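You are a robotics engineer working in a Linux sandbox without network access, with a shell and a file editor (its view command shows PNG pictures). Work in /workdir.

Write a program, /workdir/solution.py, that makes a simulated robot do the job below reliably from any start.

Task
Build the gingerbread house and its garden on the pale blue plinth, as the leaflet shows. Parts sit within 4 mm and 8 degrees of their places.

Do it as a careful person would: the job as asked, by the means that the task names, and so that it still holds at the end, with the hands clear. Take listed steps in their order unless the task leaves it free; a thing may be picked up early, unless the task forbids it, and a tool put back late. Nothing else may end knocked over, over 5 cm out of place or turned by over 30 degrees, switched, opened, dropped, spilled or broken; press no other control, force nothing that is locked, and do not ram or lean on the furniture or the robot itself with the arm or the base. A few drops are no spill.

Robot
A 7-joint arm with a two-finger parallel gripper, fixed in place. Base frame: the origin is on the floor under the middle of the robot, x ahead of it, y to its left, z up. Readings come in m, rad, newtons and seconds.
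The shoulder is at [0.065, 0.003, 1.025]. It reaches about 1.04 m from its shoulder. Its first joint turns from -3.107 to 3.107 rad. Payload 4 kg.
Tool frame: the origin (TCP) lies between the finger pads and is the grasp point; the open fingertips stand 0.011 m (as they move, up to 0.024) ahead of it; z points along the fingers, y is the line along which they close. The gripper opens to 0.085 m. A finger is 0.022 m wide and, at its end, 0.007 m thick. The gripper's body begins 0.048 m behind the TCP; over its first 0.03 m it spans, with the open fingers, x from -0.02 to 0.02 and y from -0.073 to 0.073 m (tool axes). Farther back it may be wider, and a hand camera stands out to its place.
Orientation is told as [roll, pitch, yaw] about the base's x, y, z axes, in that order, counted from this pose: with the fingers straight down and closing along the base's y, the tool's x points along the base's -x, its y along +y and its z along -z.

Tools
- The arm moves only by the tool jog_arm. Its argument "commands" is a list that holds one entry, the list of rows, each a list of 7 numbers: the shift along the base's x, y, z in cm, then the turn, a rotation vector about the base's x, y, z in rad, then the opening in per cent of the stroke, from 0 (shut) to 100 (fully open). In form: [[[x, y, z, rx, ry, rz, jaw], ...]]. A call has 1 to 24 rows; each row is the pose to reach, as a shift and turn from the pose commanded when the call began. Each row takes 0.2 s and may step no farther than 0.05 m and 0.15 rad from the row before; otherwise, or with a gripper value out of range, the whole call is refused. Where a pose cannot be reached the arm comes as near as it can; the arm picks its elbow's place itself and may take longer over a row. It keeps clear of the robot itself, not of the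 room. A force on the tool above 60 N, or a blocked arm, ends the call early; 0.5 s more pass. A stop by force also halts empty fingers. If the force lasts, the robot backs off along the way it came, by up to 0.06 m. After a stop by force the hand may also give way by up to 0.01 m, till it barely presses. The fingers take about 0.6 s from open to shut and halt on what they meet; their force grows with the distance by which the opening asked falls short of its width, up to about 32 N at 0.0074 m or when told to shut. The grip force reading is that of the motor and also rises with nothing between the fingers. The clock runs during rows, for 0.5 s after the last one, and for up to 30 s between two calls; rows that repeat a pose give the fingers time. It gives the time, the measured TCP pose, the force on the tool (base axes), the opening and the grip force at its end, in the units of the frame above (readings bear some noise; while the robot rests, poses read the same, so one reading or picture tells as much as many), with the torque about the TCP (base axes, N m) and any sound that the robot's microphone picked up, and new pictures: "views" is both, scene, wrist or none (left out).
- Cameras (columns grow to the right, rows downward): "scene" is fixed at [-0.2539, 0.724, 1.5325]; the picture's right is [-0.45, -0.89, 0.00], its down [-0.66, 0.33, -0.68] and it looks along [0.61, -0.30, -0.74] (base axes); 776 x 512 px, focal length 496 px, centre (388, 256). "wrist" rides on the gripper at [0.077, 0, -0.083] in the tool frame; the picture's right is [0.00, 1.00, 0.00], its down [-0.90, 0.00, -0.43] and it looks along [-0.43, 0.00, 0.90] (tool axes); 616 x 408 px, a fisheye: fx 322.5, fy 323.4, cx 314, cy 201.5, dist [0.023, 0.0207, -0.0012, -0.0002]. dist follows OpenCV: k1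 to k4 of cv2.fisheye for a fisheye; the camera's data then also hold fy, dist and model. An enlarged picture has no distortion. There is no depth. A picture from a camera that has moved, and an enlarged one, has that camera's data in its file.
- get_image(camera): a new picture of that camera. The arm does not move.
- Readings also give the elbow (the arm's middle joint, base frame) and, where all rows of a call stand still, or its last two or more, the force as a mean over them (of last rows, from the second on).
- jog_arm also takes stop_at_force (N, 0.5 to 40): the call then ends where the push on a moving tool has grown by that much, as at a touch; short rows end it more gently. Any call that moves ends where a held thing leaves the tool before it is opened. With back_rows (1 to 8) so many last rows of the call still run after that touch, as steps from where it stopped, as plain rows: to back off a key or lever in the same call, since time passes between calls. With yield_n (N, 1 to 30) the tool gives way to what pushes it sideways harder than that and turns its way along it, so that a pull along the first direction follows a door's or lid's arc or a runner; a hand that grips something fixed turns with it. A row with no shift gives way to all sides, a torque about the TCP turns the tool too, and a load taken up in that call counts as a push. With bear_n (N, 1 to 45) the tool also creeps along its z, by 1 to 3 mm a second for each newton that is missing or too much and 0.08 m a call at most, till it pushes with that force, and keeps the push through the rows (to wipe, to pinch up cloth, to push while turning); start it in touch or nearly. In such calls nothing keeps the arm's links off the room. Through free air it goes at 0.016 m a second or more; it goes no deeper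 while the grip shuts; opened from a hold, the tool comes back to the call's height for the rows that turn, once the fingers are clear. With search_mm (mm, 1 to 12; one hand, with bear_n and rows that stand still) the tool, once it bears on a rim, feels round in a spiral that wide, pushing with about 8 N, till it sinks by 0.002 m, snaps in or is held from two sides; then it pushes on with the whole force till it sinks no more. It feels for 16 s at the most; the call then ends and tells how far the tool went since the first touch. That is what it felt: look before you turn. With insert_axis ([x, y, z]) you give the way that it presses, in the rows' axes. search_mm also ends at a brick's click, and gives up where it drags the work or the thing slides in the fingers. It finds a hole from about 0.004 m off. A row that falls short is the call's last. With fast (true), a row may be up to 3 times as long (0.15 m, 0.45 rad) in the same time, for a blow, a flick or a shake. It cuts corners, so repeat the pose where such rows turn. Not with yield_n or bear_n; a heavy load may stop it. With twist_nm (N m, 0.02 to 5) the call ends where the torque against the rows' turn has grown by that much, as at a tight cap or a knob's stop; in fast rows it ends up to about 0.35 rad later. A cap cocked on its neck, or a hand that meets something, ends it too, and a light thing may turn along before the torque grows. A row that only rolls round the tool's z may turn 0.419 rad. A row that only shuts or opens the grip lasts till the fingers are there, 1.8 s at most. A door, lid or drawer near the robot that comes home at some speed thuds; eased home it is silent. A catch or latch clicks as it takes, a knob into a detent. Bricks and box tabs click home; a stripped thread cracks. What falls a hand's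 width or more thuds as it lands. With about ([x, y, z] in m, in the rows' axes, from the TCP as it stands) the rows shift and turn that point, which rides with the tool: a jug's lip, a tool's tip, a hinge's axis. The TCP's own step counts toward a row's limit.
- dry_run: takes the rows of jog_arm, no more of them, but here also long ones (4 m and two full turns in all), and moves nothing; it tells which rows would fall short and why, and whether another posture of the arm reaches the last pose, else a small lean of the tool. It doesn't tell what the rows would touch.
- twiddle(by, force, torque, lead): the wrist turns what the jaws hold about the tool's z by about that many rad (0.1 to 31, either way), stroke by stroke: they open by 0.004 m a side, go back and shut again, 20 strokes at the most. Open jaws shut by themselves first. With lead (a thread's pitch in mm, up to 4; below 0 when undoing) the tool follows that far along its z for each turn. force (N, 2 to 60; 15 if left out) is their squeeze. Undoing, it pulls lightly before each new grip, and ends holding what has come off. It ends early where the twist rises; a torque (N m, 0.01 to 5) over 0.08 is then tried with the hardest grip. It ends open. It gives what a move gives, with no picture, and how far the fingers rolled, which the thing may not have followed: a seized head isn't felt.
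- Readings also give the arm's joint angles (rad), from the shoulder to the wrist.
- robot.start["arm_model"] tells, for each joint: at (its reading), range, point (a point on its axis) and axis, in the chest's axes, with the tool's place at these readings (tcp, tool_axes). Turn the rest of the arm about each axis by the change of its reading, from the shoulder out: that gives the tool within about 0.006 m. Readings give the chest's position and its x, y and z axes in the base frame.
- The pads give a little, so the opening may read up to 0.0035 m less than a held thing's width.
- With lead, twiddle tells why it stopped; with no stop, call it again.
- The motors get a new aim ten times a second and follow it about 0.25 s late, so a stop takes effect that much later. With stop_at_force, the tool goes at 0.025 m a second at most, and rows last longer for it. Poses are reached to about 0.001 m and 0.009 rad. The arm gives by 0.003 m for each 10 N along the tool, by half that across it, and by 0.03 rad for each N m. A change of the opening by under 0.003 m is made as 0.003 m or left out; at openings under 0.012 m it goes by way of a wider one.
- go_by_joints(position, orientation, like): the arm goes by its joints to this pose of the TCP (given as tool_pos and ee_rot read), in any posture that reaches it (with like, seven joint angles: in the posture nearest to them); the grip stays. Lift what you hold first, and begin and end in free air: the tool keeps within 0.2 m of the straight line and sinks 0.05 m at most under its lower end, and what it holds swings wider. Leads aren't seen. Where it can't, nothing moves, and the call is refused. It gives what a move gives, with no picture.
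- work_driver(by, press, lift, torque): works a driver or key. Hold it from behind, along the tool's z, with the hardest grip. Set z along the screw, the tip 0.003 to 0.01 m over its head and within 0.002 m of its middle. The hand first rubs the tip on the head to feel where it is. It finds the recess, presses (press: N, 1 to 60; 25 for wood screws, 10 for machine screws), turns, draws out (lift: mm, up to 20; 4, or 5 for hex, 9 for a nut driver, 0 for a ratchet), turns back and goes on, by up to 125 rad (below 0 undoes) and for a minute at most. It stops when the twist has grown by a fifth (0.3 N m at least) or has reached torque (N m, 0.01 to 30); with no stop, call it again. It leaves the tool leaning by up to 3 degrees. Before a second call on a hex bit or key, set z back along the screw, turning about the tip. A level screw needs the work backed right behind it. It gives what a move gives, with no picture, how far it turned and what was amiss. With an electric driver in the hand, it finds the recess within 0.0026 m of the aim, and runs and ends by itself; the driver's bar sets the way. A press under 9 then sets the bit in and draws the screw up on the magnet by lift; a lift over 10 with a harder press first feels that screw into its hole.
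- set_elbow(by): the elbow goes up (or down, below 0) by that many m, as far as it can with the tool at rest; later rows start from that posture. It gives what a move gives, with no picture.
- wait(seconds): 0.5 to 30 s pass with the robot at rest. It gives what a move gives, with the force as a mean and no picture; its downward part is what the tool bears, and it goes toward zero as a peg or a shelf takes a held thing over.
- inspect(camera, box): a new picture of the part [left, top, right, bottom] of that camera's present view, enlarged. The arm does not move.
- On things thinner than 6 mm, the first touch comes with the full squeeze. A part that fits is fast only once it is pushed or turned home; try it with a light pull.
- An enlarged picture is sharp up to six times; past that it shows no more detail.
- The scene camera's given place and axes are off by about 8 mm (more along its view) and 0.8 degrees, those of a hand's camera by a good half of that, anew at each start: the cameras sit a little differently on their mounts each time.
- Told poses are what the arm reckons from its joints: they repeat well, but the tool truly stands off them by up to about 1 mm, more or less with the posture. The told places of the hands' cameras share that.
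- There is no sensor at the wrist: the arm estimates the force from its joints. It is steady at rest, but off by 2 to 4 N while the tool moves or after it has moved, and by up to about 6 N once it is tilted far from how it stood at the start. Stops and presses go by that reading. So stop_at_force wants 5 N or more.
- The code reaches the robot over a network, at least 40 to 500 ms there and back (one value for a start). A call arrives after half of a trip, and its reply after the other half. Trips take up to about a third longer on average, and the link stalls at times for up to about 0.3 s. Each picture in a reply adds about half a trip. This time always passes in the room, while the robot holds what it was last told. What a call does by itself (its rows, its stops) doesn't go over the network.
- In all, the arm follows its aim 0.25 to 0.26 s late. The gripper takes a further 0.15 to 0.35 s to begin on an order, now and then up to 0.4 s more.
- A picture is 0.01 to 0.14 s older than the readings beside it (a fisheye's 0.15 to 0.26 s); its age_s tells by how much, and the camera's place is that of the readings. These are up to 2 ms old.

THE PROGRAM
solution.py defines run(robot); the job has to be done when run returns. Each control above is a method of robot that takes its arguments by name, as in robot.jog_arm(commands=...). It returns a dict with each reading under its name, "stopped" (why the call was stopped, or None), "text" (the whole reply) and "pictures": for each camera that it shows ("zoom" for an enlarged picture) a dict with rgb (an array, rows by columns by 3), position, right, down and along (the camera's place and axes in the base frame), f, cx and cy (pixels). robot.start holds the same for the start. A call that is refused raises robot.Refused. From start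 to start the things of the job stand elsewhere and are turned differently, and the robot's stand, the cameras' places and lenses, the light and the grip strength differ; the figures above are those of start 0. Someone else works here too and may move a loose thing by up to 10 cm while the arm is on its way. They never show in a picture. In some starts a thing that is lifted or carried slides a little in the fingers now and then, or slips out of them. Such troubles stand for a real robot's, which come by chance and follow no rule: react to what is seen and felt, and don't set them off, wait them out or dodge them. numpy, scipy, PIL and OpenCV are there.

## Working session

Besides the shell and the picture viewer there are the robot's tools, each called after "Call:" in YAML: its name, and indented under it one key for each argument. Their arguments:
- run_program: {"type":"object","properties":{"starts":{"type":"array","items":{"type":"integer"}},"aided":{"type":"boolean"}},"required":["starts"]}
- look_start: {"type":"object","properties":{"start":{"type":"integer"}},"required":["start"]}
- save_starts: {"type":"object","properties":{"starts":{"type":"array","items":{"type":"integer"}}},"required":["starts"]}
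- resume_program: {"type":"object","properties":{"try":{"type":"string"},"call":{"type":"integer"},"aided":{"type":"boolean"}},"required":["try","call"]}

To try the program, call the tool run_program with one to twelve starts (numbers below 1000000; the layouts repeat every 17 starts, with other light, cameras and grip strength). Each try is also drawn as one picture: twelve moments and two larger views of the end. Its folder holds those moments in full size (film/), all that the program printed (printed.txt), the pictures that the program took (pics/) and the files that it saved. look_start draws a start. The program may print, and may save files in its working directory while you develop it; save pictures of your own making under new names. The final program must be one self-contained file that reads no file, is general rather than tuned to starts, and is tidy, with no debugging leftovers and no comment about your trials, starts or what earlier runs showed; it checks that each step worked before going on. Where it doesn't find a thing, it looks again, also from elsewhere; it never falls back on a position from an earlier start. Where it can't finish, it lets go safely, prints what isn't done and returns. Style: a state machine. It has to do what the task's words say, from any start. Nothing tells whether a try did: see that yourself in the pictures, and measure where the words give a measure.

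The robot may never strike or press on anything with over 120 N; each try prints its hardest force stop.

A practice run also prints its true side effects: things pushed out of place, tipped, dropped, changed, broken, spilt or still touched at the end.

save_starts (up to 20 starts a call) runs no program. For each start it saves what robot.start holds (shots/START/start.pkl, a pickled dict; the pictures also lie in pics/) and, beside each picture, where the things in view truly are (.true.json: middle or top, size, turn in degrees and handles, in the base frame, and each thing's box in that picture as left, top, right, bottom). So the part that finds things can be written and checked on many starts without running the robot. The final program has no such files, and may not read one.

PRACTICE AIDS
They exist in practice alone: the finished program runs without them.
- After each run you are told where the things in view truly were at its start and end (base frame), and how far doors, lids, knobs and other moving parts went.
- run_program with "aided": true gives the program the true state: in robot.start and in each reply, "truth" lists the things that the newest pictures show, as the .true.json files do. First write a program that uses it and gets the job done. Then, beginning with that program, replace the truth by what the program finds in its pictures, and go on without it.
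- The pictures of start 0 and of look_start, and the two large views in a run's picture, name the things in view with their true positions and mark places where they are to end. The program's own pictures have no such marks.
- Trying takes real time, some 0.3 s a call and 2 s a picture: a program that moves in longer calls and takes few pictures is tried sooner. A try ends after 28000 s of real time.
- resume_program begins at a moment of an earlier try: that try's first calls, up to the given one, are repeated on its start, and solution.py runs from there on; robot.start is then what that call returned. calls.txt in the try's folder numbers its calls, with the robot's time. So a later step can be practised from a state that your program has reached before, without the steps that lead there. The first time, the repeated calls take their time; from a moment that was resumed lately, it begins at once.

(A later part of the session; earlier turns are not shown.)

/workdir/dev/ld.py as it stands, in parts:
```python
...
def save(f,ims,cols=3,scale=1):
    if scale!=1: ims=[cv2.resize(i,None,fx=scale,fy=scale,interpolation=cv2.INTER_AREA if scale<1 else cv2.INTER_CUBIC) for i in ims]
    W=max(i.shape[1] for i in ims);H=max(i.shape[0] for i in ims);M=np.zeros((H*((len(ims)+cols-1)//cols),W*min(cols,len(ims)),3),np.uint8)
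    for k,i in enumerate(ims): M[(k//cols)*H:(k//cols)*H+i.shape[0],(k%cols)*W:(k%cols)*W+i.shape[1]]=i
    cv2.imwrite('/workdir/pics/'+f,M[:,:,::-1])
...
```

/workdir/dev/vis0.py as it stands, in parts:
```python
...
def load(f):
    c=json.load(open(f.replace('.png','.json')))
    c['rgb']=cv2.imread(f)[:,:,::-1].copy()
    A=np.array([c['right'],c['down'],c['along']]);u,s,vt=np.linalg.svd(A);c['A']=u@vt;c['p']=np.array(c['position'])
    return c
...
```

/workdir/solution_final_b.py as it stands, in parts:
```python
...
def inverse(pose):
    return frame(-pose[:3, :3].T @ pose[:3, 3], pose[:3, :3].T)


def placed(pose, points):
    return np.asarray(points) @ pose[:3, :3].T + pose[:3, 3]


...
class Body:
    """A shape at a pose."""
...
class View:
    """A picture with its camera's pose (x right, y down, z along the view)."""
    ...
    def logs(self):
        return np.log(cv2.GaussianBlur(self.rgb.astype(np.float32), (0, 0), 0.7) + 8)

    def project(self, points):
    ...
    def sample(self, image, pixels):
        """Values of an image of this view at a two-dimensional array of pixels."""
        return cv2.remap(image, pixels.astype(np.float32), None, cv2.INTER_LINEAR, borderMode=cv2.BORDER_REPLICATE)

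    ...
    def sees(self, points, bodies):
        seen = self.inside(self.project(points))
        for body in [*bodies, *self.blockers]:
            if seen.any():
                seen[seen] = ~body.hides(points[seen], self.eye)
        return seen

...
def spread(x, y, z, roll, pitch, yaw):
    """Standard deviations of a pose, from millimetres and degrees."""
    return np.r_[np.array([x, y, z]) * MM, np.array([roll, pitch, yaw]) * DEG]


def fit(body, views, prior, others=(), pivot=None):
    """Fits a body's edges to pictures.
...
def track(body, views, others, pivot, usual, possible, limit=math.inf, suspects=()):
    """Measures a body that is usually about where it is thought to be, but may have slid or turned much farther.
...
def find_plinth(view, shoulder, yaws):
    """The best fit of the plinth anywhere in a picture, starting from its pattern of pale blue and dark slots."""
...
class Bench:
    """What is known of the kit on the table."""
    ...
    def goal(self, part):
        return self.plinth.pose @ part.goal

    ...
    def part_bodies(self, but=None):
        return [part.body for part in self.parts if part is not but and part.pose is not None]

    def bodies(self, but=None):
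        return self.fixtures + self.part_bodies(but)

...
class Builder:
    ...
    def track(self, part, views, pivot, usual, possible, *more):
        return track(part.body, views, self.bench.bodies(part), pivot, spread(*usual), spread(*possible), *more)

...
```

Call:
run_program:
  starts: [166,167,168,169,170,171,172,173,174,175,176,177]

```text
start 166: the program ran to its end; ended at 1351 s after 1006 calls; force stops 0; side effects: none; picture: runs/058_start166/film.png
truly, at the start (base frame, m): candy stick middle [0.064, 0.629, 0.76], turned -45.0 degrees; window gable middle [0.315, 0.675, 0.781], turned -45.0 degrees; side wall middle [0.226, 0.764, 0.762], turned -45.0 degrees; side wall middle [0.195, 0.732, 0.762], turned -45.0 degrees; chocolate chimney middle [0.473, 0.109, 0.739], turned 117.0 degrees; door gable middle [0.283, 0.643, 0.781], turned -45.0 degrees; dark tree half middle [0.156, 0.707, 0.76], turned -45.0 degrees; dark tree half middle [0.216, 0.647, 0.76], turned -45.0 degrees; biscuit door middle [0.276, 0.587, 0.755], turned -45.0 degrees; gingerbread figure middle [0.244, 0.555, 0.763], turned -45.0 degrees; wafer fence middle [0.124, 0.675, 0.749], turned -45.0 degrees; wafer fence middle [0.184, 0.615, 0.749], turned -45.0 degrees; light tree half middle [0.467, 0.212, 0.759], turned -45.0 degrees; roof panel middle [0.652, 0.342, 0.736], turned 80.0 degrees; gumdrop middle [0.097, 0.53, 0.74], turned -35.0 degrees; light tree half middle [0.527, 0.152, 0.759], turned -45.0 degrees
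truly, at the end (base frame, m): candy stick middle [0.328, 0.399, 0.761], turned -105.0 degrees; window gable middle [0.464, 0.492, 0.782], turned -45.0 degrees; side wall middle [0.399, 0.492, 0.763], turned -135.0 degrees; side wall middle [0.464, 0.427, 0.763], turned -135.0 degrees; chocolate chimney middle [0.454, 0.482, 0.851], turned 135.0 degrees; door gable middle [0.399, 0.427, 0.782], turned -45.0 degrees; dark tree half middle [0.364, 0.541, 0.761], turned 135.0 degrees; dark tree half middle [0.514, 0.392, 0.761], turned -45.0 degrees; biscuit door middle [0.395, 0.397, 0.756], turned 45.0 degrees; gingerbread figure middle [0.329, 0.463, 0.764], turned -46.0 degrees; wafer fence middle [0.296, 0.431, 0.75], turned 135.0 degrees; wafer fence middle [0.402, 0.325, 0.75], turned -45.0 degrees; light tree half middle [0.363, 0.542, 0.775], turned -134.0 degrees; roof panel middle [0.455, 0.435, 0.824], turned 135.0 degrees; gumdrop middle [0.43, 0.359, 0.744], turned 21.0 degrees; light tree half middle [0.513, 0.392, 0.775], turned 45.0 degrees
the house and its garden are built

start 167: the program ran to its end; ended at 1649 s after 1055 calls; force stops 0; side effects: none; picture: runs/058_start167/film.png
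truly, at the start (base frame, m): candy stick middle [0.39, 0.5, 0.76], turned -90.0 degrees; window gable middle [0.6, 0.355, 0.781], turned -90.0 degrees; side wall middle [0.6, 0.48, 0.762], turned -90.0 degrees; side wall middle [0.555, 0.48, 0.762], turned -90.0 degrees; chocolate chimney middle [0.416, -0.1, 0.745], turned -85.0 degrees; door gable middle [0.555, 0.355, 0.781], turned -90.0 degrees; dark tree half middle [0.51, 0.49, 0.76], turned -90.0 degrees; dark tree half middle [0.51, 0.405, 0.76], turned -90.0 degrees; biscuit door middle [0.51, 0.32, 0.755], turned -90.0 degrees; gingerbread figure middle [0.465, 0.32, 0.763], turned -90.0 degrees; wafer fence middle [0.465, 0.49, 0.749], turned -90.0 degrees; wafer fence middle [0.465, 0.405, 0.749], turned -90.0 degrees; light tree half middle [0.38, -0.08, 0.759], turned -90.0 degrees; roof panel middle [0.55, -0.09, 0.736], turned -90.0 degrees; gumdrop middle [0.639, 0.545, 0.734], turned 82.0 degrees; light tree half middle [0.38, -0.165, 0.759], turned -90.0 degrees
truly, at the end (base frame, m): candy stick middle [0.414, 0.15, 0.761], turned 91.0 degrees; window gable middle [0.576, 0.12, 0.782], turned -90.0 degrees; side wall middle [0.53, 0.073, 0.763], turned 180.0 degrees; chocolate chimney middle [0.562, 0.12, 0.851], turned -90.0 degrees; door gable middle [0.484, 0.12, 0.782], turned -90.0 degrees; dark tree half middle [0.54, 0.226, 0.761], turned 90.0 degrees; dark tree half middle [0.54, 0.014, 0.761], turned -90.0 degrees; biscuit door middle [0.46, 0.102, 0.756], turned 0.0 degrees; gingerbread figure middle [0.46, 0.195, 0.764], turned -90.0 degrees; wafer fence middle [0.414, 0.195, 0.75], turned 90.0 degrees; wafer fence middle [0.414, 0.045, 0.75], turned -90.0 degrees; light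 tree half middle [0.54, 0.226, 0.775], turned 0.0 degrees; roof panel middle [0.53, 0.086, 0.824], turned -90.0 degrees; gumdrop middle [0.458, 0.05, 0.744], turned -112.0 degrees; light tree half middle [0.54, 0.014, 0.775], turned 0.0 degrees; roof panel middle [0.531, 0.154, 0.824], turned -90.0 degrees
the ridge roll has left the fingers
the house and its garden are built

start 168: the program ran to its end; ended at 1451 s after 1013 calls; force stops 0; side effects: none; picture: runs/058_start168/film.png
truly, at the start (base frame, m): candy stick middle [0.028, 0.523, 0.76], turned -45.0 degrees; window gable middle [0.279, 0.569, 0.781], turned -45.0 degrees; side wall middle [0.191, 0.658, 0.762], turned -45.0 degrees; side wall middle [0.159, 0.626, 0.762], turned -45.0 degrees; chocolate chimney middle [0.366, 0.118, 0.745], turned 145.0 degrees; door gable middle [0.248, 0.537, 0.781], turned -45.0 degrees; dark tree half middle [0.12, 0.601, 0.76], turned -45.0 degrees; dark tree half middle [0.18, 0.541, 0.76], turned -45.0 degrees; biscuit door middle [0.241, 0.481, 0.755], turned -45.0 degrees; gingerbread figure middle [0.209, 0.449, 0.763], turned -45.0 degrees; wafer fence middle [0.089, 0.569, 0.749], turned -45.0 degrees; wafer fence middle [0.149, 0.509, 0.749], turned -45.0 degrees; light tree half middle [0.431, 0.106, 0.759], turned -45.0 degrees; roof panel middle [0.543, 0.209, 0.736], turned 138.0 degrees; gumdrop middle [0.108, 0.501, 0.74], turned -131.0 degrees; light tree half middle [0.491, 0.046, 0.759], turned -45.0 degrees
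truly, at the end (base frame, m): candy stick middle [0.294, 0.293, 0.761], turned -105.0 degrees; window gable middle [0.431, 0.387, 0.783], turned -45.0 degrees; side wall middle [0.364, 0.387, 0.763], turned 45.0 degrees; side wall middle [0.429, 0.321, 0.763], turned 45.0 degrees; chocolate chimney middle [0.419, 0.376, 0.851], turned 135.0 degrees; door gable middle [0.364, 0.32, 0.782], turned -45.0 degrees; dark tree half middle [0.328, 0.436, 0.761], turned 135.0 degrees; dark tree half middle [0.479, 0.285, 0.761], turned -45.0 degrees; biscuit door middle [0.36, 0.291, 0.756], turned -134.0 degrees; gingerbread figure middle [0.294, 0.357, 0.764], turned -45.0 degrees; wafer fence middle [0.261, 0.324, 0.75], turned 135.0 degrees; wafer fence middle [0.368, 0.218, 0.75], turned -45.0 degrees; light tree half middle [0.328, 0.436, 0.775], turned 45.0 degrees; roof panel middle [0.372, 0.377, 0.824], turned -45.0 degrees; gumdrop middle [0.395, 0.253, 0.744], turned -82.0 degrees; light tree half middle [0.478, 0.286, 0.775], turned 45.0 degrees
the house and its garden are built

start 169: the program ran to its end; ended at 1209 s after 865 calls; force stops 0; side effects: none; picture: runs/058_start169/film.png
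truly, at the start (base frame, m): candy stick middle [-0.007, 0.629, 0.76], turned -45.0 degrees; window gable middle [0.244, 0.675, 0.781], turned -45.0 degrees; side wall middle [0.156, 0.764, 0.762], turned -45.0 degrees; side wall middle [0.124, 0.732, 0.762], turned -45.0 degrees; chocolate chimney middle [0.327, 0.209, 0.742], turned 75.0 degrees; door gable middle [0.212, 0.643, 0.781], turned -45.0 degrees; dark tree half middle [0.085, 0.707, 0.76], turned -45.0 degrees; dark tree half middle [0.145, 0.647, 0.76], turned -45.0 degrees; biscuit door middle [0.205, 0.587, 0.755], turned -45.0 degrees; gingerbread figure middle [0.173, 0.555, 0.763], turned -45.0 degrees; wafer fence middle [0.053, 0.675, 0.749], turned -45.0 degrees; wafer fence middle [0.113, 0.615, 0.749], turned -45.0 degrees; light tree half middle [0.396, 0.212, 0.759], turned -45.0 degrees; roof panel middle [0.541, 0.282, 0.736], turned 73.0 degrees; gumdrop middle [0.033, 0.524, 0.74], turned 138.0 degrees; light tree half middle [0.456, 0.152, 0.759], turned -45.0 degrees
truly, at the end (base frame, m): candy stick middle [0.258, 0.399, 0.761], turned -60.0 degrees; window gable middle [0.393, 0.492, 0.782], turned -45.0 degrees; side wall middle [0.328, 0.493, 0.763], turned -135.0 degrees; side wall middle [0.394, 0.427, 0.763], turned -135.0 degrees; chocolate chimney middle [0.384, 0.482, 0.851], turned -45.0 degrees; door gable middle [0.328, 0.427, 0.782], turned -45.0 degrees; dark tree half middle [0.293, 0.542, 0.761], turned 134.0 degrees; dark tree half middle [0.443, 0.392, 0.761], turned -45.0 degrees; biscuit door middle [0.324, 0.397, 0.756], turned -134.0 degrees; gingerbread figure middle [0.258, 0.463, 0.764], turned -45.0 degrees; wafer fence middle [0.226, 0.431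, 0.75], turned 135.0 degrees; wafer fence middle [0.332, 0.325, 0.75], turned 135.0 degrees; light tree half middle [0.292, 0.541, 0.775], turned 45.0 degrees; roof panel middle [0.337, 0.484, 0.824], turned 135.0 degrees; gumdrop middle [0.36, 0.36, 0.744], turned 168.0 degrees; light tree half middle [0.443, 0.392, 0.775], turned 45.0 degrees
the house and its garden are built

start 170: the program ran to its end; ended at 1447 s after 940 calls; force stops 0; side effects: none; picture: runs/058_start170/film.png
truly, at the start (base frame, m): candy stick middle [0.064, 0.629, 0.76], turned -45.0 degrees; window gable middle [0.315, 0.675, 0.781], turned -45.0 degrees; side wall middle [0.226, 0.764, 0.762], turned -45.0 degrees; side wall middle [0.195, 0.732, 0.762], turned -45.0 degrees; chocolate chimney middle [0.649, 0.088, 0.742], turned -58.0 degrees; door gable middle [0.283, 0.643, 0.781], turned -45.0 degrees; dark tree half middle [0.156, 0.707, 0.76], turned -45.0 degrees; dark tree half middle [0.216, 0.647, 0.76], turned -45.0 degrees; biscuit door middle [0.276, 0.587, 0.755], turned -45.0 degrees; gingerbread figure middle [0.244, 0.555, 0.763], turned -45.0 degrees; wafer fence middle [0.124, 0.675, 0.749], turned -45.0 degrees; wafer fence middle [0.184, 0.615, 0.749], turned -45.0 degrees; light tree half middle [0.467, 0.212, 0.759], turned -45.0 degrees; roof panel middle [0.615, 0.356, 0.736], turned 113.0 degrees; gumdrop middle [0.004, 0.57, 0.729], turned -45.0 degrees; light tree half middle [0.527, 0.152, 0.759], turned -45.0 degrees
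truly, at the end (base frame, m): candy stick middle [0.328, 0.399, 0.761], turned -15.0 degrees; window gable middle [0.464, 0.492, 0.782], turned -45.0 degrees; side wall middle [0.399, 0.493, 0.763], turned -135.0 degrees; side wall middle [0.465, 0.427, 0.763], turned -135.0 degrees; chocolate chimney middle [0.454, 0.482, 0.851], turned -45.0 degrees; door gable middle [0.399, 0.427, 0.782], turned -45.0 degrees; dark tree half middle [0.363, 0.542, 0.761], turned 135.0 degrees; dark tree half middle [0.514, 0.392, 0.761], turned -45.0 degrees; biscuit door middle [0.395, 0.397, 0.756], turned 45.0 degrees; gingerbread figure middle [0.329, 0.463, 0.764], turned -45.0 degrees; wafer fence middle [0.296, 0.43, 0.75], turned 135.0 degrees; wafer fence middle [0.403, 0.324, 0.75], turned -45.0 degrees; light tree half middle [0.363, 0.542, 0.775], turned -134.0 degrees; roof panel middle [0.407, 0.483, 0.824], turned -45.0 degrees; gumdrop middle [0.43, 0.359, 0.744], turned 44.0 degrees; light tree half middle [0.514, 0.391, 0.775], turned 46.0 degrees
the house and its garden are built

start 171: the program ran to its end; ended at 1231 s after 900 calls; force stops 0; side effects: none; picture: runs/058_start171/film.png
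truly, at the start (base frame, m): candy stick middle [0.064, 0.629, 0.76], turned -45.0 degrees; window gable middle [0.315, 0.675, 0.781], turned -45.0 degrees; side wall middle [0.226, 0.764, 0.762], turned -45.0 degrees; side wall middle [0.195, 0.732, 0.762], turned -45.0 degrees; chocolate chimney middle [0.677, 0.149, 0.745], turned 77.0 degrees; door gable middle [0.283, 0.643, 0.781], turned -45.0 degrees; dark tree half middle [0.156, 0.707, 0.76], turned -45.0 degrees; dark tree half middle [0.216, 0.647, 0.76], turned -45.0 degrees; biscuit door middle [0.276, 0.587, 0.755], turned -45.0 degrees; gingerbread figure middle [0.244, 0.555, 0.763], turned -45.0 degrees; wafer fence middle [0.124, 0.675, 0.749], turned -45.0 degrees; wafer fence middle [0.184, 0.615, 0.749], turned -45.0 degrees; light tree half middle [0.467, 0.212, 0.759], turned -45.0 degrees; roof panel middle [0.594, 0.325, 0.736], turned -45.0 degrees; gumdrop middle [0.025, 0.728, 0.734], turned 155.0 degrees; light tree half middle [0.527, 0.152, 0.759], turned -45.0 degrees
truly, at the end (base frame, m): candy stick middle [0.329, 0.399, 0.761], turned -45.0 degrees; window gable middle [0.464, 0.492, 0.782], turned -45.0 degrees; side wall middle [0.465, 0.427, 0.763], turned -135.0 degrees; chocolate chimney middle [0.454, 0.482, 0.851], turned -45.0 degrees; door gable middle [0.399, 0.427, 0.782], turned -45.0 degrees; dark tree half middle [0.364, 0.542, 0.761], turned 135.0 degrees; dark tree half middle [0.514, 0.392, 0.761], turned -45.0 degrees; biscuit door middle [0.395, 0.397, 0.756], turned 47.0 degrees; gingerbread figure middle [0.329, 0.463, 0.764], turned -45.0 degrees; wafer fence middle [0.297, 0.43, 0.75], turned -45.0 degrees; wafer fence middle [0.403, 0.324, 0.75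], turned 135.0 degrees; light tree half middle [0.364, 0.541, 0.775], turned -135.0 degrees; roof panel middle [0.456, 0.436, 0.824], turned -45.0 degrees; gumdrop middle [0.431, 0.359, 0.744], turned 97.0 degrees; light tree half middle [0.514, 0.392, 0.775], turned 45.0 degrees; roof panel middle [0.408, 0.484, 0.824], turned 135.0 degrees
the house and its garden are built

start 172: the program ran to its end; ended at 1664 s after 916 calls; force stops 0; side effects: none; picture: runs/058_start172/film.png
truly, at the start (base frame, m): candy stick middle [0.028, 0.665, 0.76], turned -45.0 degrees; window gable middle [0.279, 0.711, 0.781], turned -45.0 degrees; side wall middle [0.191, 0.799, 0.762], turned -45.0 degrees; side wall middle [0.159, 0.767, 0.762], turned -45.0 degrees; chocolate chimney middle [0.547, 0.238, 0.745], turned 53.0 degrees; door gable middle [0.248, 0.679, 0.781], turned -45.0 degrees; dark tree half middle [0.12, 0.742, 0.76], turned -45.0 degrees; dark tree half middle [0.18, 0.682, 0.76], turned -45.0 degrees; biscuit door middle [0.241, 0.622, 0.755], turned -45.0 degrees; gingerbread figure middle [0.209, 0.59, 0.763], turned -45.0 degrees; wafer fence middle [0.089, 0.711, 0.749], turned -45.0 degrees; wafer fence middle [0.149, 0.651, 0.749], turned -45.0 degrees; light tree half middle [0.431, 0.247, 0.759], turned -45.0 degrees; roof panel middle [0.603, 0.382, 0.736], turned 126.0 degrees; gumdrop middle [0.042, 0.698, 0.74], turned 160.0 degrees; light tree half middle [0.491, 0.187, 0.759], turned -45.0 degrees
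truly, at the end (base frame, m): candy stick middle [0.293, 0.434, 0.761], turned -135.0 degrees; window gable middle [0.429, 0.528, 0.782], turned -45.0 degrees; side wall middle [0.363, 0.528, 0.763], turned -135.0 degrees; side wall middle [0.429, 0.462, 0.763], turned -135.0 degrees; chocolate chimney middle [0.419, 0.518, 0.851], turned 135.0 degrees; door gable middle [0.363, 0.462, 0.782], turned -45.0 degrees; dark tree half middle [0.328, 0.577, 0.761], turned 135.0 degrees; dark tree half middle [0.478, 0.427, 0.761], turned -45.0 degrees; biscuit door middle [0.359, 0.433, 0.756], turned -135.0 degrees; gingerbread figure middle [0.294, 0.499, 0.764], turned -45.0 degrees; wafer fence middle [0.261, 0.466, 0.75], turned 135.0 degrees; wafer fence middle [0.367, 0.36, 0.75], turned -45.0 degrees; light tree half middle [0.328, 0.577, 0.775], turned 45.0 degrees; roof panel middle [0.372, 0.518, 0.824], turned 135.0 degrees; gumdrop middle [0.395, 0.395, 0.744], turned 175.0 degrees; light tree half middle [0.478, 0.428, 0.775], turned 45.0 degrees
the house and its garden are built

start 173: the program ran to its end; ended at 1587 s after 1075 calls; force stops 0; side effects: none; picture: runs/058_start173/film.png
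truly, at the start (base frame, m): candy stick middle [0.028, 0.523, 0.76], turned -45.0 degrees; window gable middle [0.279, 0.569, 0.781], turned -45.0 degrees; side wall middle [0.191, 0.658, 0.762], turned -45.0 degrees; side wall middle [0.159, 0.626, 0.762], turned -45.0 degrees; chocolate chimney middle [0.472, 0.015, 0.745], turned 126.0 degrees; door gable middle [0.248, 0.537, 0.781], turned -45.0 degrees; dark tree half middle [0.12, 0.601, 0.76], turned -45.0 degrees; dark tree half middle [0.18, 0.541, 0.76], turned -45.0 degrees; biscuit door middle [0.241, 0.481, 0.755], turned -45.0 degrees; gingerbread figure middle [0.209, 0.449, 0.763], turned -45.0 degrees; wafer fence middle [0.089, 0.569, 0.749], turned -45.0 degrees; wafer fence middle [0.149, 0.509, 0.749], turned -45.0 degrees; light tree half middle [0.431, 0.106, 0.759], turned -45.0 degrees; roof panel middle [0.622, 0.181, 0.736], turned -136.0 degrees; gumdrop middle [0.272, 0.756, 0.734], turned 160.0 degrees; light tree half middle [0.491, 0.046, 0.759], turned -45.0 degrees
truly, at the end (base frame, m): candy stick middle [0.293, 0.293, 0.761], turned 105.0 degrees; window gable middle [0.429, 0.386, 0.782], turned -45.0 degrees; side wall middle [0.363, 0.386, 0.763], turned 45.0 degrees; side wall middle [0.429, 0.321, 0.763], turned 45.0 degrees; chocolate chimney middle [0.419, 0.376, 0.851], turned -45.0 degrees; door gable middle [0.364, 0.321, 0.782], turned -45.0 degrees; dark tree half middle [0.328, 0.435, 0.761], turned 135.0 degrees; dark tree half middle [0.478, 0.286, 0.761], turned -45.0 degrees; biscuit door middle [0.359, 0.291, 0.756], turned 46.0 degrees; gingerbread figure middle [0.294, 0.357, 0.764], turned -46.0 degrees; wafer fence middle [0.261, 0.325, 0.75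], turned 135.0 degrees; wafer fence middle [0.367, 0.218, 0.75], turned 135.0 degrees; light tree half middle [0.328, 0.436, 0.775], turned 45.0 degrees; roof panel middle [0.42, 0.33, 0.824], turned -45.0 degrees; gumdrop middle [0.395, 0.253, 0.744], turned 176.0 degrees; light tree half middle [0.477, 0.286, 0.775], turned 45.0 degrees
the house and its garden are built

start 174: the program ran to its end; ended at 1416 s after 878 calls; force stops 0; side effects: none; picture: runs/058_start174/film.png
truly, at the start (base frame, m): candy stick middle [-0.007, 0.629, 0.76], turned -45.0 degrees; window gable middle [0.244, 0.675, 0.781], turned -45.0 degrees; side wall middle [0.156, 0.764, 0.762], turned -45.0 degrees; side wall middle [0.124, 0.732, 0.762], turned -45.0 degrees; chocolate chimney middle [0.339, 0.199, 0.742], turned 54.0 degrees; door gable middle [0.212, 0.643, 0.781], turned -45.0 degrees; dark tree half middle [0.085, 0.707, 0.76], turned -45.0 degrees; dark tree half middle [0.145, 0.647, 0.76], turned -45.0 degrees; biscuit door middle [0.205, 0.587, 0.755], turned -45.0 degrees; gingerbread figure middle [0.173, 0.555, 0.763], turned -45.0 degrees; wafer fence middle [0.053, 0.675, 0.749], turned -45.0 degrees; wafer fence middle [0.113, 0.615, 0.749], turned -45.0 degrees; light tree half middle [0.396, 0.212, 0.759], turned -45.0 degrees; roof panel middle [0.57, 0.322, 0.736], turned -46.0 degrees; gumdrop middle [0.033, 0.774, 0.734], turned 28.0 degrees; light tree half middle [0.456, 0.152, 0.759], turned -45.0 degrees
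truly, at the end (base frame, m): candy stick middle [0.258, 0.399, 0.761], turned 135.0 degrees; window gable middle [0.393, 0.492, 0.782], turned -45.0 degrees; side wall middle [0.328, 0.493, 0.763], turned -135.0 degrees; side wall middle [0.394, 0.427, 0.763], turned -135.0 degrees; chocolate chimney middle [0.383, 0.482, 0.851], turned -45.0 degrees; door gable middle [0.328, 0.427, 0.782], turned -45.0 degrees; dark tree half middle [0.293, 0.542, 0.761], turned 135.0 degrees; dark tree half middle [0.443, 0.392, 0.761], turned 135.0 degrees; biscuit door middle [0.324, 0.397, 0.756], turned 46.0 degrees; gingerbread figure middle [0.259, 0.463, 0.764], turned -45.0 degrees; wafer fence middle [0.226, 0.431, 0.75], turned 135.0 degrees; wafer fence middle [0.332, 0.324, 0.75], turned 135.0 degrees; light tree half middle [0.293, 0.542, 0.775], turned -135.0 degrees; roof panel middle [0.337, 0.483, 0.824], turned -45.0 degrees; gumdrop middle [0.36, 0.36, 0.744], turned 30.0 degrees; light tree half middle [0.443, 0.392, 0.775], turned -135.0 degrees
the house and its garden are built

start 175: the program ran to its end; ended at 1302 s after 869 calls; force stops 0; side effects: none; picture: runs/058_start175/film.png
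truly, at the start (base frame, m): candy stick middle [0.39, 0.5, 0.76], turned -90.0 degrees; window gable middle [0.6, 0.355, 0.781], turned -90.0 degrees; side wall middle [0.6, 0.48, 0.762], turned -90.0 degrees; side wall middle [0.555, 0.48, 0.762], turned -90.0 degrees; chocolate chimney middle [0.526, -0.209, 0.745], turned 86.0 degrees; door gable middle [0.555, 0.355, 0.781], turned -90.0 degrees; dark tree half middle [0.51, 0.49, 0.76], turned -90.0 degrees; dark tree half middle [0.51, 0.405, 0.76], turned -90.0 degrees; biscuit door middle [0.51, 0.32, 0.755], turned -90.0 degrees; gingerbread figure middle [0.465, 0.32, 0.763], turned -90.0 degrees; wafer fence middle [0.465, 0.49, 0.749], turned -90.0 degrees; wafer fence middle [0.465, 0.405, 0.749], turned -90.0 degrees; light tree half middle [0.38, -0.08, 0.759], turned -90.0 degrees; roof panel middle [0.642, -0.103, 0.734], turned -2.0 degrees; gumdrop middle [0.424, 0.424, 0.74], turned -13.0 degrees; light tree half middle [0.38, -0.165, 0.759], turned -90.0 degrees
truly, at the end (base frame, m): candy stick middle [0.414, 0.15, 0.761], turned -135.0 degrees; window gable middle [0.576, 0.12, 0.782], turned -90.0 degrees; side wall middle [0.53, 0.073, 0.763], turned -180.0 degrees; door gable middle [0.484, 0.12, 0.782], turned -90.0 degrees; dark tree half middle [0.54, 0.226, 0.761], turned 90.0 degrees; dark tree half middle [0.54, 0.014, 0.761], turned -90.0 degrees; biscuit door middle [0.46, 0.102, 0.756], turned 0.0 degrees; gingerbread figure middle [0.46, 0.195, 0.764], turned -90.0 degrees; wafer fence middle [0.414, 0.195, 0.75], turned -90.0 degrees; wafer fence middle [0.414, 0.045, 0.75], turned 90.0 degrees; light tree half middle [0.54, 0.226, 0.775], turned -180.0 degrees;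 roof panel middle [0.53, 0.154, 0.824], turned -90.0 degrees; gumdrop middle [0.458, 0.05, 0.744], turned -132.0 degrees; light tree half middle [0.54, 0.014, 0.775], turned 0.0 degrees; roof panel middle [0.53, 0.086, 0.824], turned -90.0 degrees; candy stick middle [0.414, 0.09, 0.761], turned -135.0 degrees
the house and its garden are built

start 176: the program ran to its end; ended at 1167 s after 877 calls; force stops 0; side effects: none; picture: runs/058_start176/film.png
truly, at the start (base frame, m): candy stick middle [0.099, 0.523, 0.76], turned -45.0 degrees; window gable middle [0.35, 0.569, 0.781], turned -45.0 degrees; side wall middle [0.262, 0.658, 0.762], turned -45.0 degrees; side wall middle [0.23, 0.626, 0.762], turned -45.0 degrees; chocolate chimney middle [0.648, -0.099, 0.731], turned 30.0 degrees; door gable middle [0.318, 0.537, 0.781], turned -45.0 degrees; dark tree half middle [0.191, 0.601, 0.76], turned -45.0 degrees; dark tree half middle [0.251, 0.541, 0.76], turned -45.0 degrees; biscuit door middle [0.311, 0.481, 0.755], turned -45.0 degrees; gingerbread figure middle [0.279, 0.449, 0.763], turned -45.0 degrees; wafer fence middle [0.159, 0.569, 0.749], turned -45.0 degrees; wafer fence middle [0.219, 0.509, 0.749], turned -45.0 degrees; light tree half middle [0.502, 0.106, 0.759], turned -45.0 degrees; roof panel middle [0.629, 0.219, 0.736], turned -45.0 degrees; gumdrop middle [0.011, 0.641, 0.734], turned -163.0 degrees; light tree half middle [0.562, 0.046, 0.759], turned -45.0 degrees
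truly, at the end (base frame, m): candy stick middle [0.364, 0.293, 0.761], turned -105.0 degrees; window gable middle [0.5, 0.386, 0.782], turned -45.0 degrees; side wall middle [0.434, 0.386, 0.763], turned -135.0 degrees; side wall middle [0.5, 0.321, 0.763], turned 45.0 degrees; chocolate chimney middle [0.49, 0.376, 0.851], turned 135.0 degrees; door gable middle [0.434, 0.321, 0.782], turned -45.0 degrees; dark tree half middle [0.399, 0.436, 0.761], turned 135.0 degrees; dark tree half middle [0.549, 0.286, 0.761], turned -45.0 degrees; biscuit door middle [0.43, 0.291, 0.756], turned -135.0 degrees; gingerbread figure middle [0.365, 0.357, 0.764], turned -45.0 degrees; wafer fence middle [0.332, 0.324, 0.75], turned -45.0 degrees; wafer fence middle [0.438, 0.219, 0.75], turned -45.0 degrees; light tree half middle [0.399, 0.436, 0.775], turned 45.0 degrees; roof panel middle [0.443, 0.377, 0.824], turned 135.0 degrees; gumdrop middle [0.466, 0.253, 0.744], turned 152.0 degrees; light tree half middle [0.549, 0.286, 0.775], turned -134.0 degrees
the house and its garden are built

start 177: the program ran to its end; ended at 1526 s after 1039 calls; force stops 0; side effects: none; picture: runs/058_start177/film.png
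truly, at the start (base frame, m): candy stick middle [0.028, 0.665, 0.76], turned -45.0 degrees; window gable middle [0.279, 0.711, 0.781], turned -45.0 degrees; side wall middle [0.191, 0.799, 0.762], turned -45.0 degrees; side wall middle [0.159, 0.767, 0.762], turned -45.0 degrees; chocolate chimney middle [0.543, 0.099, 0.745], turned -82.0 degrees; door gable middle [0.248, 0.679, 0.781], turned -45.0 degrees; dark tree half middle [0.12, 0.742, 0.76], turned -45.0 degrees; dark tree half middle [0.18, 0.682, 0.76], turned -45.0 degrees; biscuit door middle [0.241, 0.622, 0.755], turned -45.0 degrees; gingerbread figure middle [0.209, 0.59, 0.763], turned -45.0 degrees; wafer fence middle [0.089, 0.711, 0.749], turned -45.0 degrees; wafer fence middle [0.149, 0.651, 0.749], turned -45.0 degrees; light tree half middle [0.431, 0.247, 0.759], turned -45.0 degrees; roof panel middle [0.691, 0.333, 0.736], turned 156.0 degrees; gumdrop middle [0.014, 0.786, 0.734], turned -112.0 degrees; light tree half middle [0.491, 0.187, 0.759], turned -45.0 degrees
truly, at the end (base frame, m): candy stick middle [0.293, 0.434, 0.761], turned -165.0 degrees; window gable middle [0.429, 0.527, 0.782], turned -45.0 degrees; side wall middle [0.363, 0.528, 0.763], turned -135.0 degrees; side wall middle [0.429, 0.462, 0.763], turned -135.0 degrees; chocolate chimney middle [0.419, 0.517, 0.851], turned -45.0 degrees; door gable middle [0.364, 0.462, 0.782], turned -45.0 degrees; dark tree half middle [0.328, 0.577, 0.761], turned 135.0 degrees; dark tree half middle [0.478, 0.427, 0.761], turned -45.0 degrees; biscuit door middle [0.36, 0.433, 0.756], turned -135.0 degrees; gingerbread figure middle [0.294, 0.498, 0.764], turned -46.0 degrees; wafer fence middle [0.261, 0.466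, 0.75], turned -45.0 degrees; wafer fence middle [0.367, 0.36, 0.75], turned 135.0 degrees; light tree half middle [0.328, 0.577, 0.775], turned 46.0 degrees; roof panel middle [0.373, 0.519, 0.824], turned -45.0 degrees; gumdrop middle [0.395, 0.395, 0.744], turned 159.0 degrees; light tree half middle [0.478, 0.427, 0.775], turned 46.0 degrees
the house and its garden are built
```

```bash
cd /workdir && python dev/ends.py 058; cat dev/ends.py; grep -c "" runs/058*/printed.txt; ls runs/058_start175 runs/058_start175/film
```

```text
"""ends.py RUNPREFIX : the review pictures of each run, cropped round the house"""
import sys, glob, os
from PIL import Image, ImageDraw
runs = sorted(glob.glob(f'/workdir/runs/{sys.argv[1]}*'))
W, H = 400, 330
M = Image.new('RGB', (W * 4, H * ((2 * len(runs) + 3) // 4)))
for k, d in enumerate(runs):
    fs = sorted(glob.glob(d + '/pics/*_wrist.png'), key=lambda f: int(os.path.basename(f).split('_')[0]))
    for j, f in enumerate((fs[-6], fs[-3])):
        im = Image.open(f).convert('RGB').crop((130, 10, 490, 307)).resize((W, H), Image.LANCZOS)
        ImageDraw.Draw(im).text((3, 3), os.path.basename(d), fill=(255, 0, 255))
        n = 2 * k + j
        M.paste(im, ((n % 4) * W, (n // 4) * H))
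M.save('/workdir/pics/m.png')
runs/058_start166/printed.txt:1
runs/058_start167/printed.txt:2
runs/058_start168/printed.txt:1
runs/058_start169/printed.txt:1
runs/058_start170/printed.txt:1
runs/058_start171/printed.txt:1
runs/058_start172/printed.txt:1
runs/058_start173/printed.txt:1
runs/058_start174/printed.txt:1
runs/058_start175/printed.txt:1
runs/058_start176/printed.txt:1
runs/058_start177/printed.txt:1
runs/058_start175:
calls.txt
film
film.png
pics
printed.txt
solution.py

runs/058_start175/film:
00_0s.png
01_31s.png
02_102s.png
03_128s.png
04_203s.png
05_298s.png
06_413s.png
07_579s.png
08_804s.png
09_956s.png
10_1122s.png
11_1302s.png
```

View /workdir/pics/m.png

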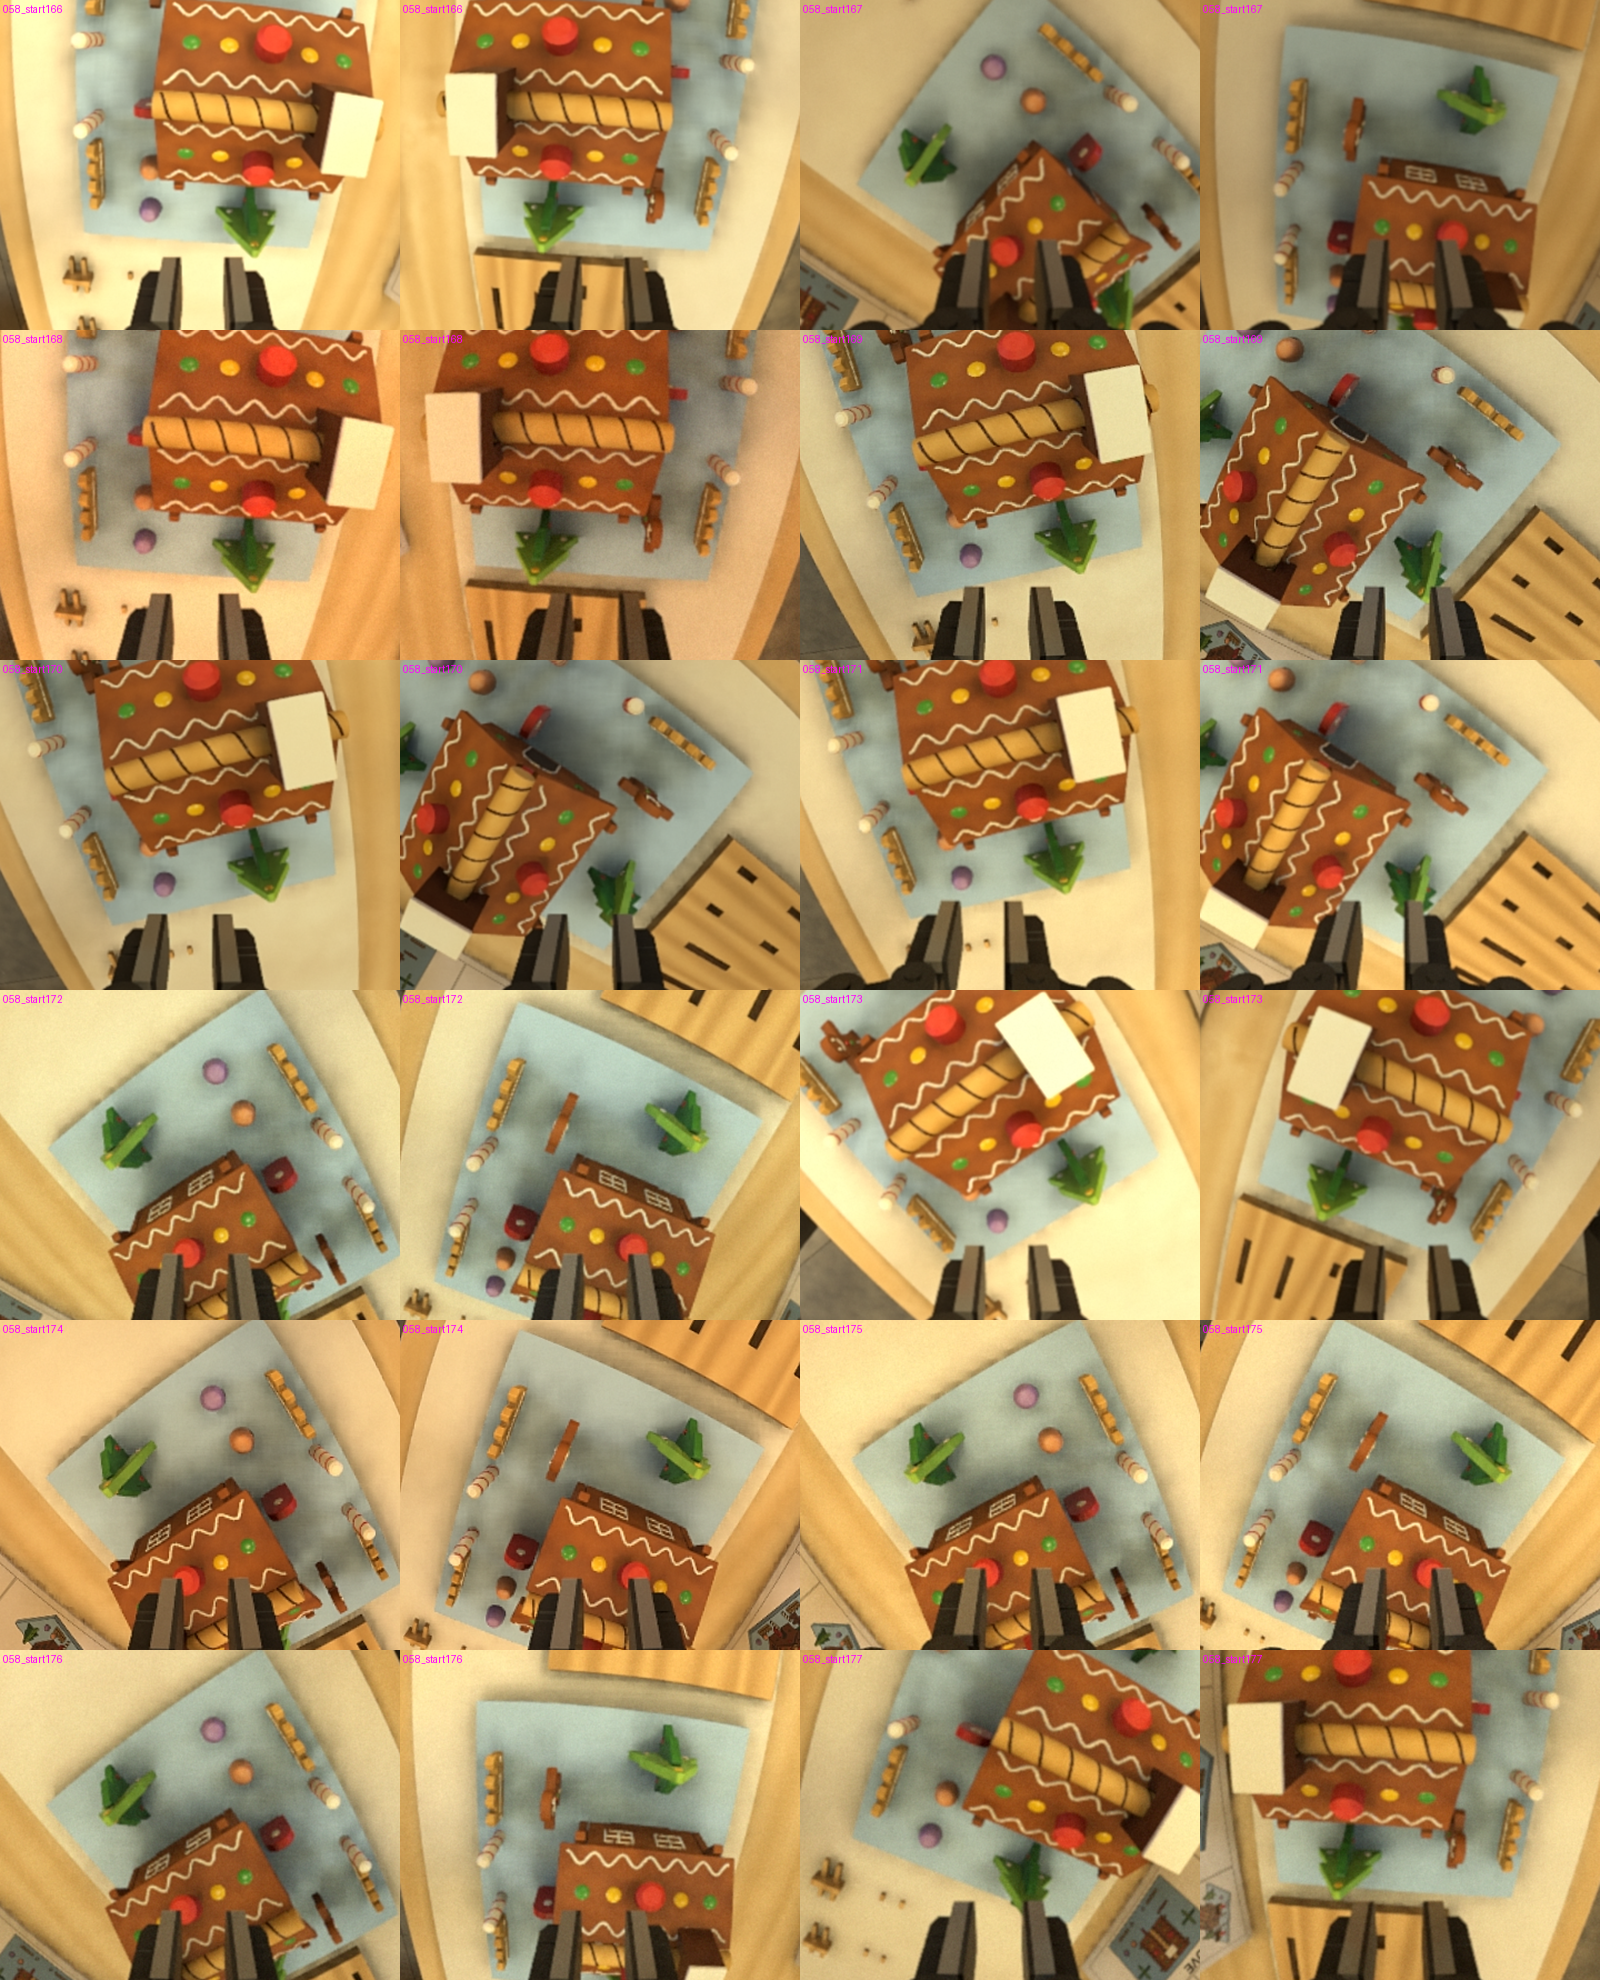

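```bash
cd /workdir && sed -n '/^class View/,/def project/p' src/c_vision.py; grep -n "^def \|^class " src/c_vision.py; sed -n '/^class Cameras/,$p' src/e_arm.py | head -50; f=$(ls runs/058_start168/pics/*_wrist.json | tail -1); cat $f
```

```text
class View:
    """A picture with its camera's pose (x right, y down, z along the view)."""

    def __init__(self, picture):
        self.rgb = np.asarray(picture["rgb"])
        axes = np.array([picture["right"], picture["down"], picture["along"]], float).T
        self.pose = frame(picture["position"], Rotation.from_matrix(axes).as_matrix())
        self.focal = np.array([picture["f"], picture.get("fy", picture["f"])], float)
        self.centre = np.array([picture["cx"], picture["cy"]], float) - 0.5
        self.fisheye = picture.get("dist") if picture.get("model") == "fisheye" else None
        self.size = np.array(self.rgb.shape[1::-1])
        self.white, self.shade, self.blockers = None, 0.0, []

    @property
    def eye(self):
        return self.pose[:3, 3]

    def logs(self):
        return np.log(cv2.GaussianBlur(self.rgb.astype(np.float32), (0, 0), 0.7) + 8)

    def project(self, points):
22:def likeness(logs, white, colour, shade=0.0):
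43:class View:
111:class Trace:
168:def spread(x, y, z, roll, pitch, yaw):
173:def fit(body, views, prior, others=(), pivot=None):
211:def best_shift(traces, rates, change, width, rng):
235:def agreement(body, views, others, shifts=np.zeros((1, 3))):
257:def best_of(findings):
261:def measure(body, views, others, prior, pivot):
267:def track(body, views, others, pivot, usual, possible, limit=math.inf, suspects=()):
297:def find_plinth(view, shoulder, yaws):
325:def sight_tcp(view, seat):
333:def calibrate(tools, views, plinths, mount):
class Cameras:
    """Takes pictures and corrects them for how each camera truly sits and renders colours."""

    def __init__(self, robot, arm):
        self.robot, self.arm = robot, arm
        self.lenses = {name: View(picture) for name, picture in robot.start["pictures"].items()}
        self.mount = inverse(arm.pose) @ self.lenses["wrist"].pose
        self.errors = {name: np.eye(4) for name in self.lenses}
        self.whites = dict.fromkeys(self.lenses)

    def _view(self, camera, picture):
        """A corrected view; the wrist camera's is shifted so that it has the TCP just where the arm's readings do."""
        view, opening = View(picture), round(self.arm.width)
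        if camera == "wrist":
            view.pose = shifted(view.pose, (self.arm.pose - view.pose @ inverse(self.mount))[:3, 3])
        view.pose, view.white = view.pose @ self.errors[camera], self.whites[camera]
        view.blockers = [Body(hand(opening, camera == "scene"), self.arm.pose)]
        view.blockers += self.arm.links() if camera == "scene" else []
        return view

    def whole(self, camera):
        return self._view(camera, self.robot.get_image(camera=camera)["pictures"][camera])

    def close_up(self, camera, points, least=90):
        """An enlarged picture that holds the points, or the whole picture if they lie outside it."""
        lens = self.lenses[camera]
        if camera == "wrist":
            lens.pose = self.arm.pose @ self.mount
        pixels = lens.project(placed(lens.pose @ inverse(lens.pose @ self.errors[camera]), points))
        low, high = np.maximum(pixels.min(0), 0), np.minimum(pixels.max(0), lens.size)
        if (high - low).min() <= 0:
            return self.whole(camera)
        half = np.minimum(max((high - low).max() * 0.55, least / 2), lens.size / 2)
        middle = np.clip((low + high) / 2, half, lens.size - half)
        corners = [int(value) for value in (*middle - half, *middle + half)]
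        return self._view(camera, self.robot.inspect(camera=camera, box=corners)["pictures"]["zoom"])

    def tool_for(self, target, distance, heading, tilt, above=0.12):
        """The tool's pose from which the wrist camera sees a target `above` rad over the middle of its picture.

        It looks from a distance, toward a heading and tilted from straight down by an angle.
        """
        level = turn(UP * heading)
        sight = level @ [math.sin(tilt), 0, -math.cos(tilt)]
        rotation = level @ turn(-Y_AXIS * (tilt + above)) @ np.array([[0, 1, 0], [1, 0, 0], [0, 0, -1.0]])
        return frame(target - distance * sight, rotation) @ inverse(self.mount)
{"position": [0.4207, 0.1644, 0.8572], "right": [-0.7099, -0.7043, -0.0017], "down": [-0.6362, 0.6402, 0.4305], "along": [-0.3021, 0.3068, -0.9026], "f": 322.5, "cx": 314.0, "cy": 201.5, "fy": 323.4, "dist": [0.023, 0.0207, -0.0012, -0.0002], "model": "fisheye", "age_s": 0.236}
```

```bash
cd /workdir && cat > dev/t82.py <<'EOF'
"""t82.py RUN : roll, chimney and purple gumdrop against their places, from the review pictures"""
import sys,glob,os,json,importlib.util
import numpy as np
from PIL import Image
sp=importlib.util.spec_from_file_location('S','/workdir/solution_final_b.py');S=importlib.util.module_from_spec(sp);sp.loader.exec_module(S)
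np.set_printoptions(precision=1,suppress=True)
for d in sorted(glob.glob(f'/workdir/runs/{sys.argv[1]}*')):
    fs=sorted(glob.glob(d+'/pics/*_wrist.png'),key=lambda f:int(os.path.basename(f).split('_')[0]))
    def V(f):
        p=json.load(open(f[:-4]+'.json'));p['rgb']=np.array(Image.open(f).convert('RGB'));return S.View(p)
    first=[V(f) for f in fs[:6]];sh=np.array([0.065,0.003,1.025])
    rs=[S.find_plinth(v,sh,range(0,360,5)) for v in first[1:3]];kit=max(rs,key=lambda r:r.quality).pose
    b=S.Bench(kit)
    for p in b.parts: p.pose=b.goal(p);p.done=True
    views=[V(f) for f in fs[-6:]];logs=[]
    for v in views:
        pose=kit
        for s in (5,1.5):
            pose,q=S.fit(S.Body(S.PLINTH,pose),[v],S.spread(s,s,s,0.5,0.5,0.5),b.part_bodies())
        v.pose=kit@S.inverse(pose)@v.pose
        pts=S.placed(kit,S.PLINTH_TOP);px=v.project(pts[v.sees(pts,b.part_bodies())]);logs.append(v.sample(v.logs,px[None])[0])
    w=np.median(np.vstack(logs),0)
    for v in views: v.white=w
    out=[]
    for p in b.parts:
        if p.name in('ridge roll','chimney','purple gumdrop'):
            m,pose=S.track(p.body,views,b.bodies(p),p.pose,S.spread(3,3,3,3,3,3),S.spread(5,5,5,4,4,4))
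            off=S.placed(S.inverse(kit)@pose,p.shape.middle)-S.placed(p.goal,p.shape.middle)
            ax=0 if p.shape is S.ROLL else 2
            out.append(f"{p.name.split()[-1]} m{m:.2f} {off/S.MM} {np.degrees(np.arccos(min(1,abs(pose[:3,ax]@p.pose[:3,ax])))):.1f}deg")
    print(d[-8:],' | '.join(out),flush=True)
EOF
python dev/t82.py 058; python - <<'EOF'
import glob,os
from PIL import Image
fs=sorted(glob.glob('/workdir/runs/058_start175/pics/*_wrist.png'),key=lambda f:int(os.path.basename(f).split('_')[0]))[-6:]
M=Image.new('RGB',(616*2,408))
for k,f in enumerate((fs[1],fs[4])): M.paste(Image.open(f).convert('RGB'),(616*k,0))
M.save('/workdir/pics/m2.png')
EOF
```

```text
start166 roll m0.35 [0.3 0.4 2.3] 0.3deg | chimney m0.29 [-0.1 -0.1  1.2] 1.0deg | gumdrop m0.51 [-0.8 -0.2  1.9] 1.7deg
start167 roll m0.24 [-0.  -0.7  0.6] 0.2deg | chimney m0.36 [ 0.6 -0.4  0.3] 1.1deg | gumdrop m0.38 [-0.1  0.3  1.5] 1.3deg
start168 roll m0.30 [-1.   0.1  0.7] 0.4deg | chimney m0.26 [0.2 0.5 0. ] 0.5deg | gumdrop m0.58 [-0.8  0.2  1.8] 1.1deg
start169 roll m0.41 [0.3 0.2 1.8] 0.2deg | chimney m0.33 [ 0.4 -0.3  0.8] 0.3deg | gumdrop m0.56 [-0.1  0.2  1.4] 2.7deg
start170 roll m0.38 [2.2 0.3 1.1] 0.3deg | chimney m0.30 [ 0.9 -0.1  1. ] 0.8deg | gumdrop m0.49 [-0.3 -0.3  1.6] 1.2deg
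start171 roll m0.38 [1.9 0.4 1.2] 0.1deg | chimney m0.31 [-0.   0.6  0.5] 0.5deg | gumdrop m0.60 [0.2 0.1 1.5] 1.3deg
start172 roll m0.47 [-0.1  0.6  1.3] 0.0deg | chimney m0.33 [0.1 0.2 1. ] 0.8deg | gumdrop m0.77 [-0.2  0.5  1.8] 2.1deg
start173 roll m0.39 [0.7 0.3 0.8] 0.1deg | chimney m0.36 [ 0.9  0.1 -0.1] 0.7deg | gumdrop m0.72 [-0.7 -0.8  0.3] 0.7deg
start174 roll m0.43 [ 2.6 -0.2  0.9] 1.2deg | chimney m0.30 [-0.4 -0.5  0.6] 0.6deg | gumdrop m0.81 [ 0.1 -0.4  2. ] 2.3deg
start175 roll m0.33 [-0.6 -0.6  1.3] 0.3deg | chimney m0.23 [ 0.2 -0.3  0.7] 0.4deg | gumdrop m0.80 [ 0.1 -0.3  1.8] 2.3deg
start176 roll m0.44 [-0.6 -0.9  0.4] 0.2deg | chimney m0.42 [ 1.2 -0.3  0.4] 1.2deg | gumdrop m0.53 [-0.  -0.2  1.6] 2.0deg
start177 roll m0.35 [ 0.8 -0.2  1.1] 0.6deg | chimney m0.34 [1.1 0.1 0.2] 0.6deg | gumdrop m0.50 [-0.1 -0.4  1.3] 0.5deg
```

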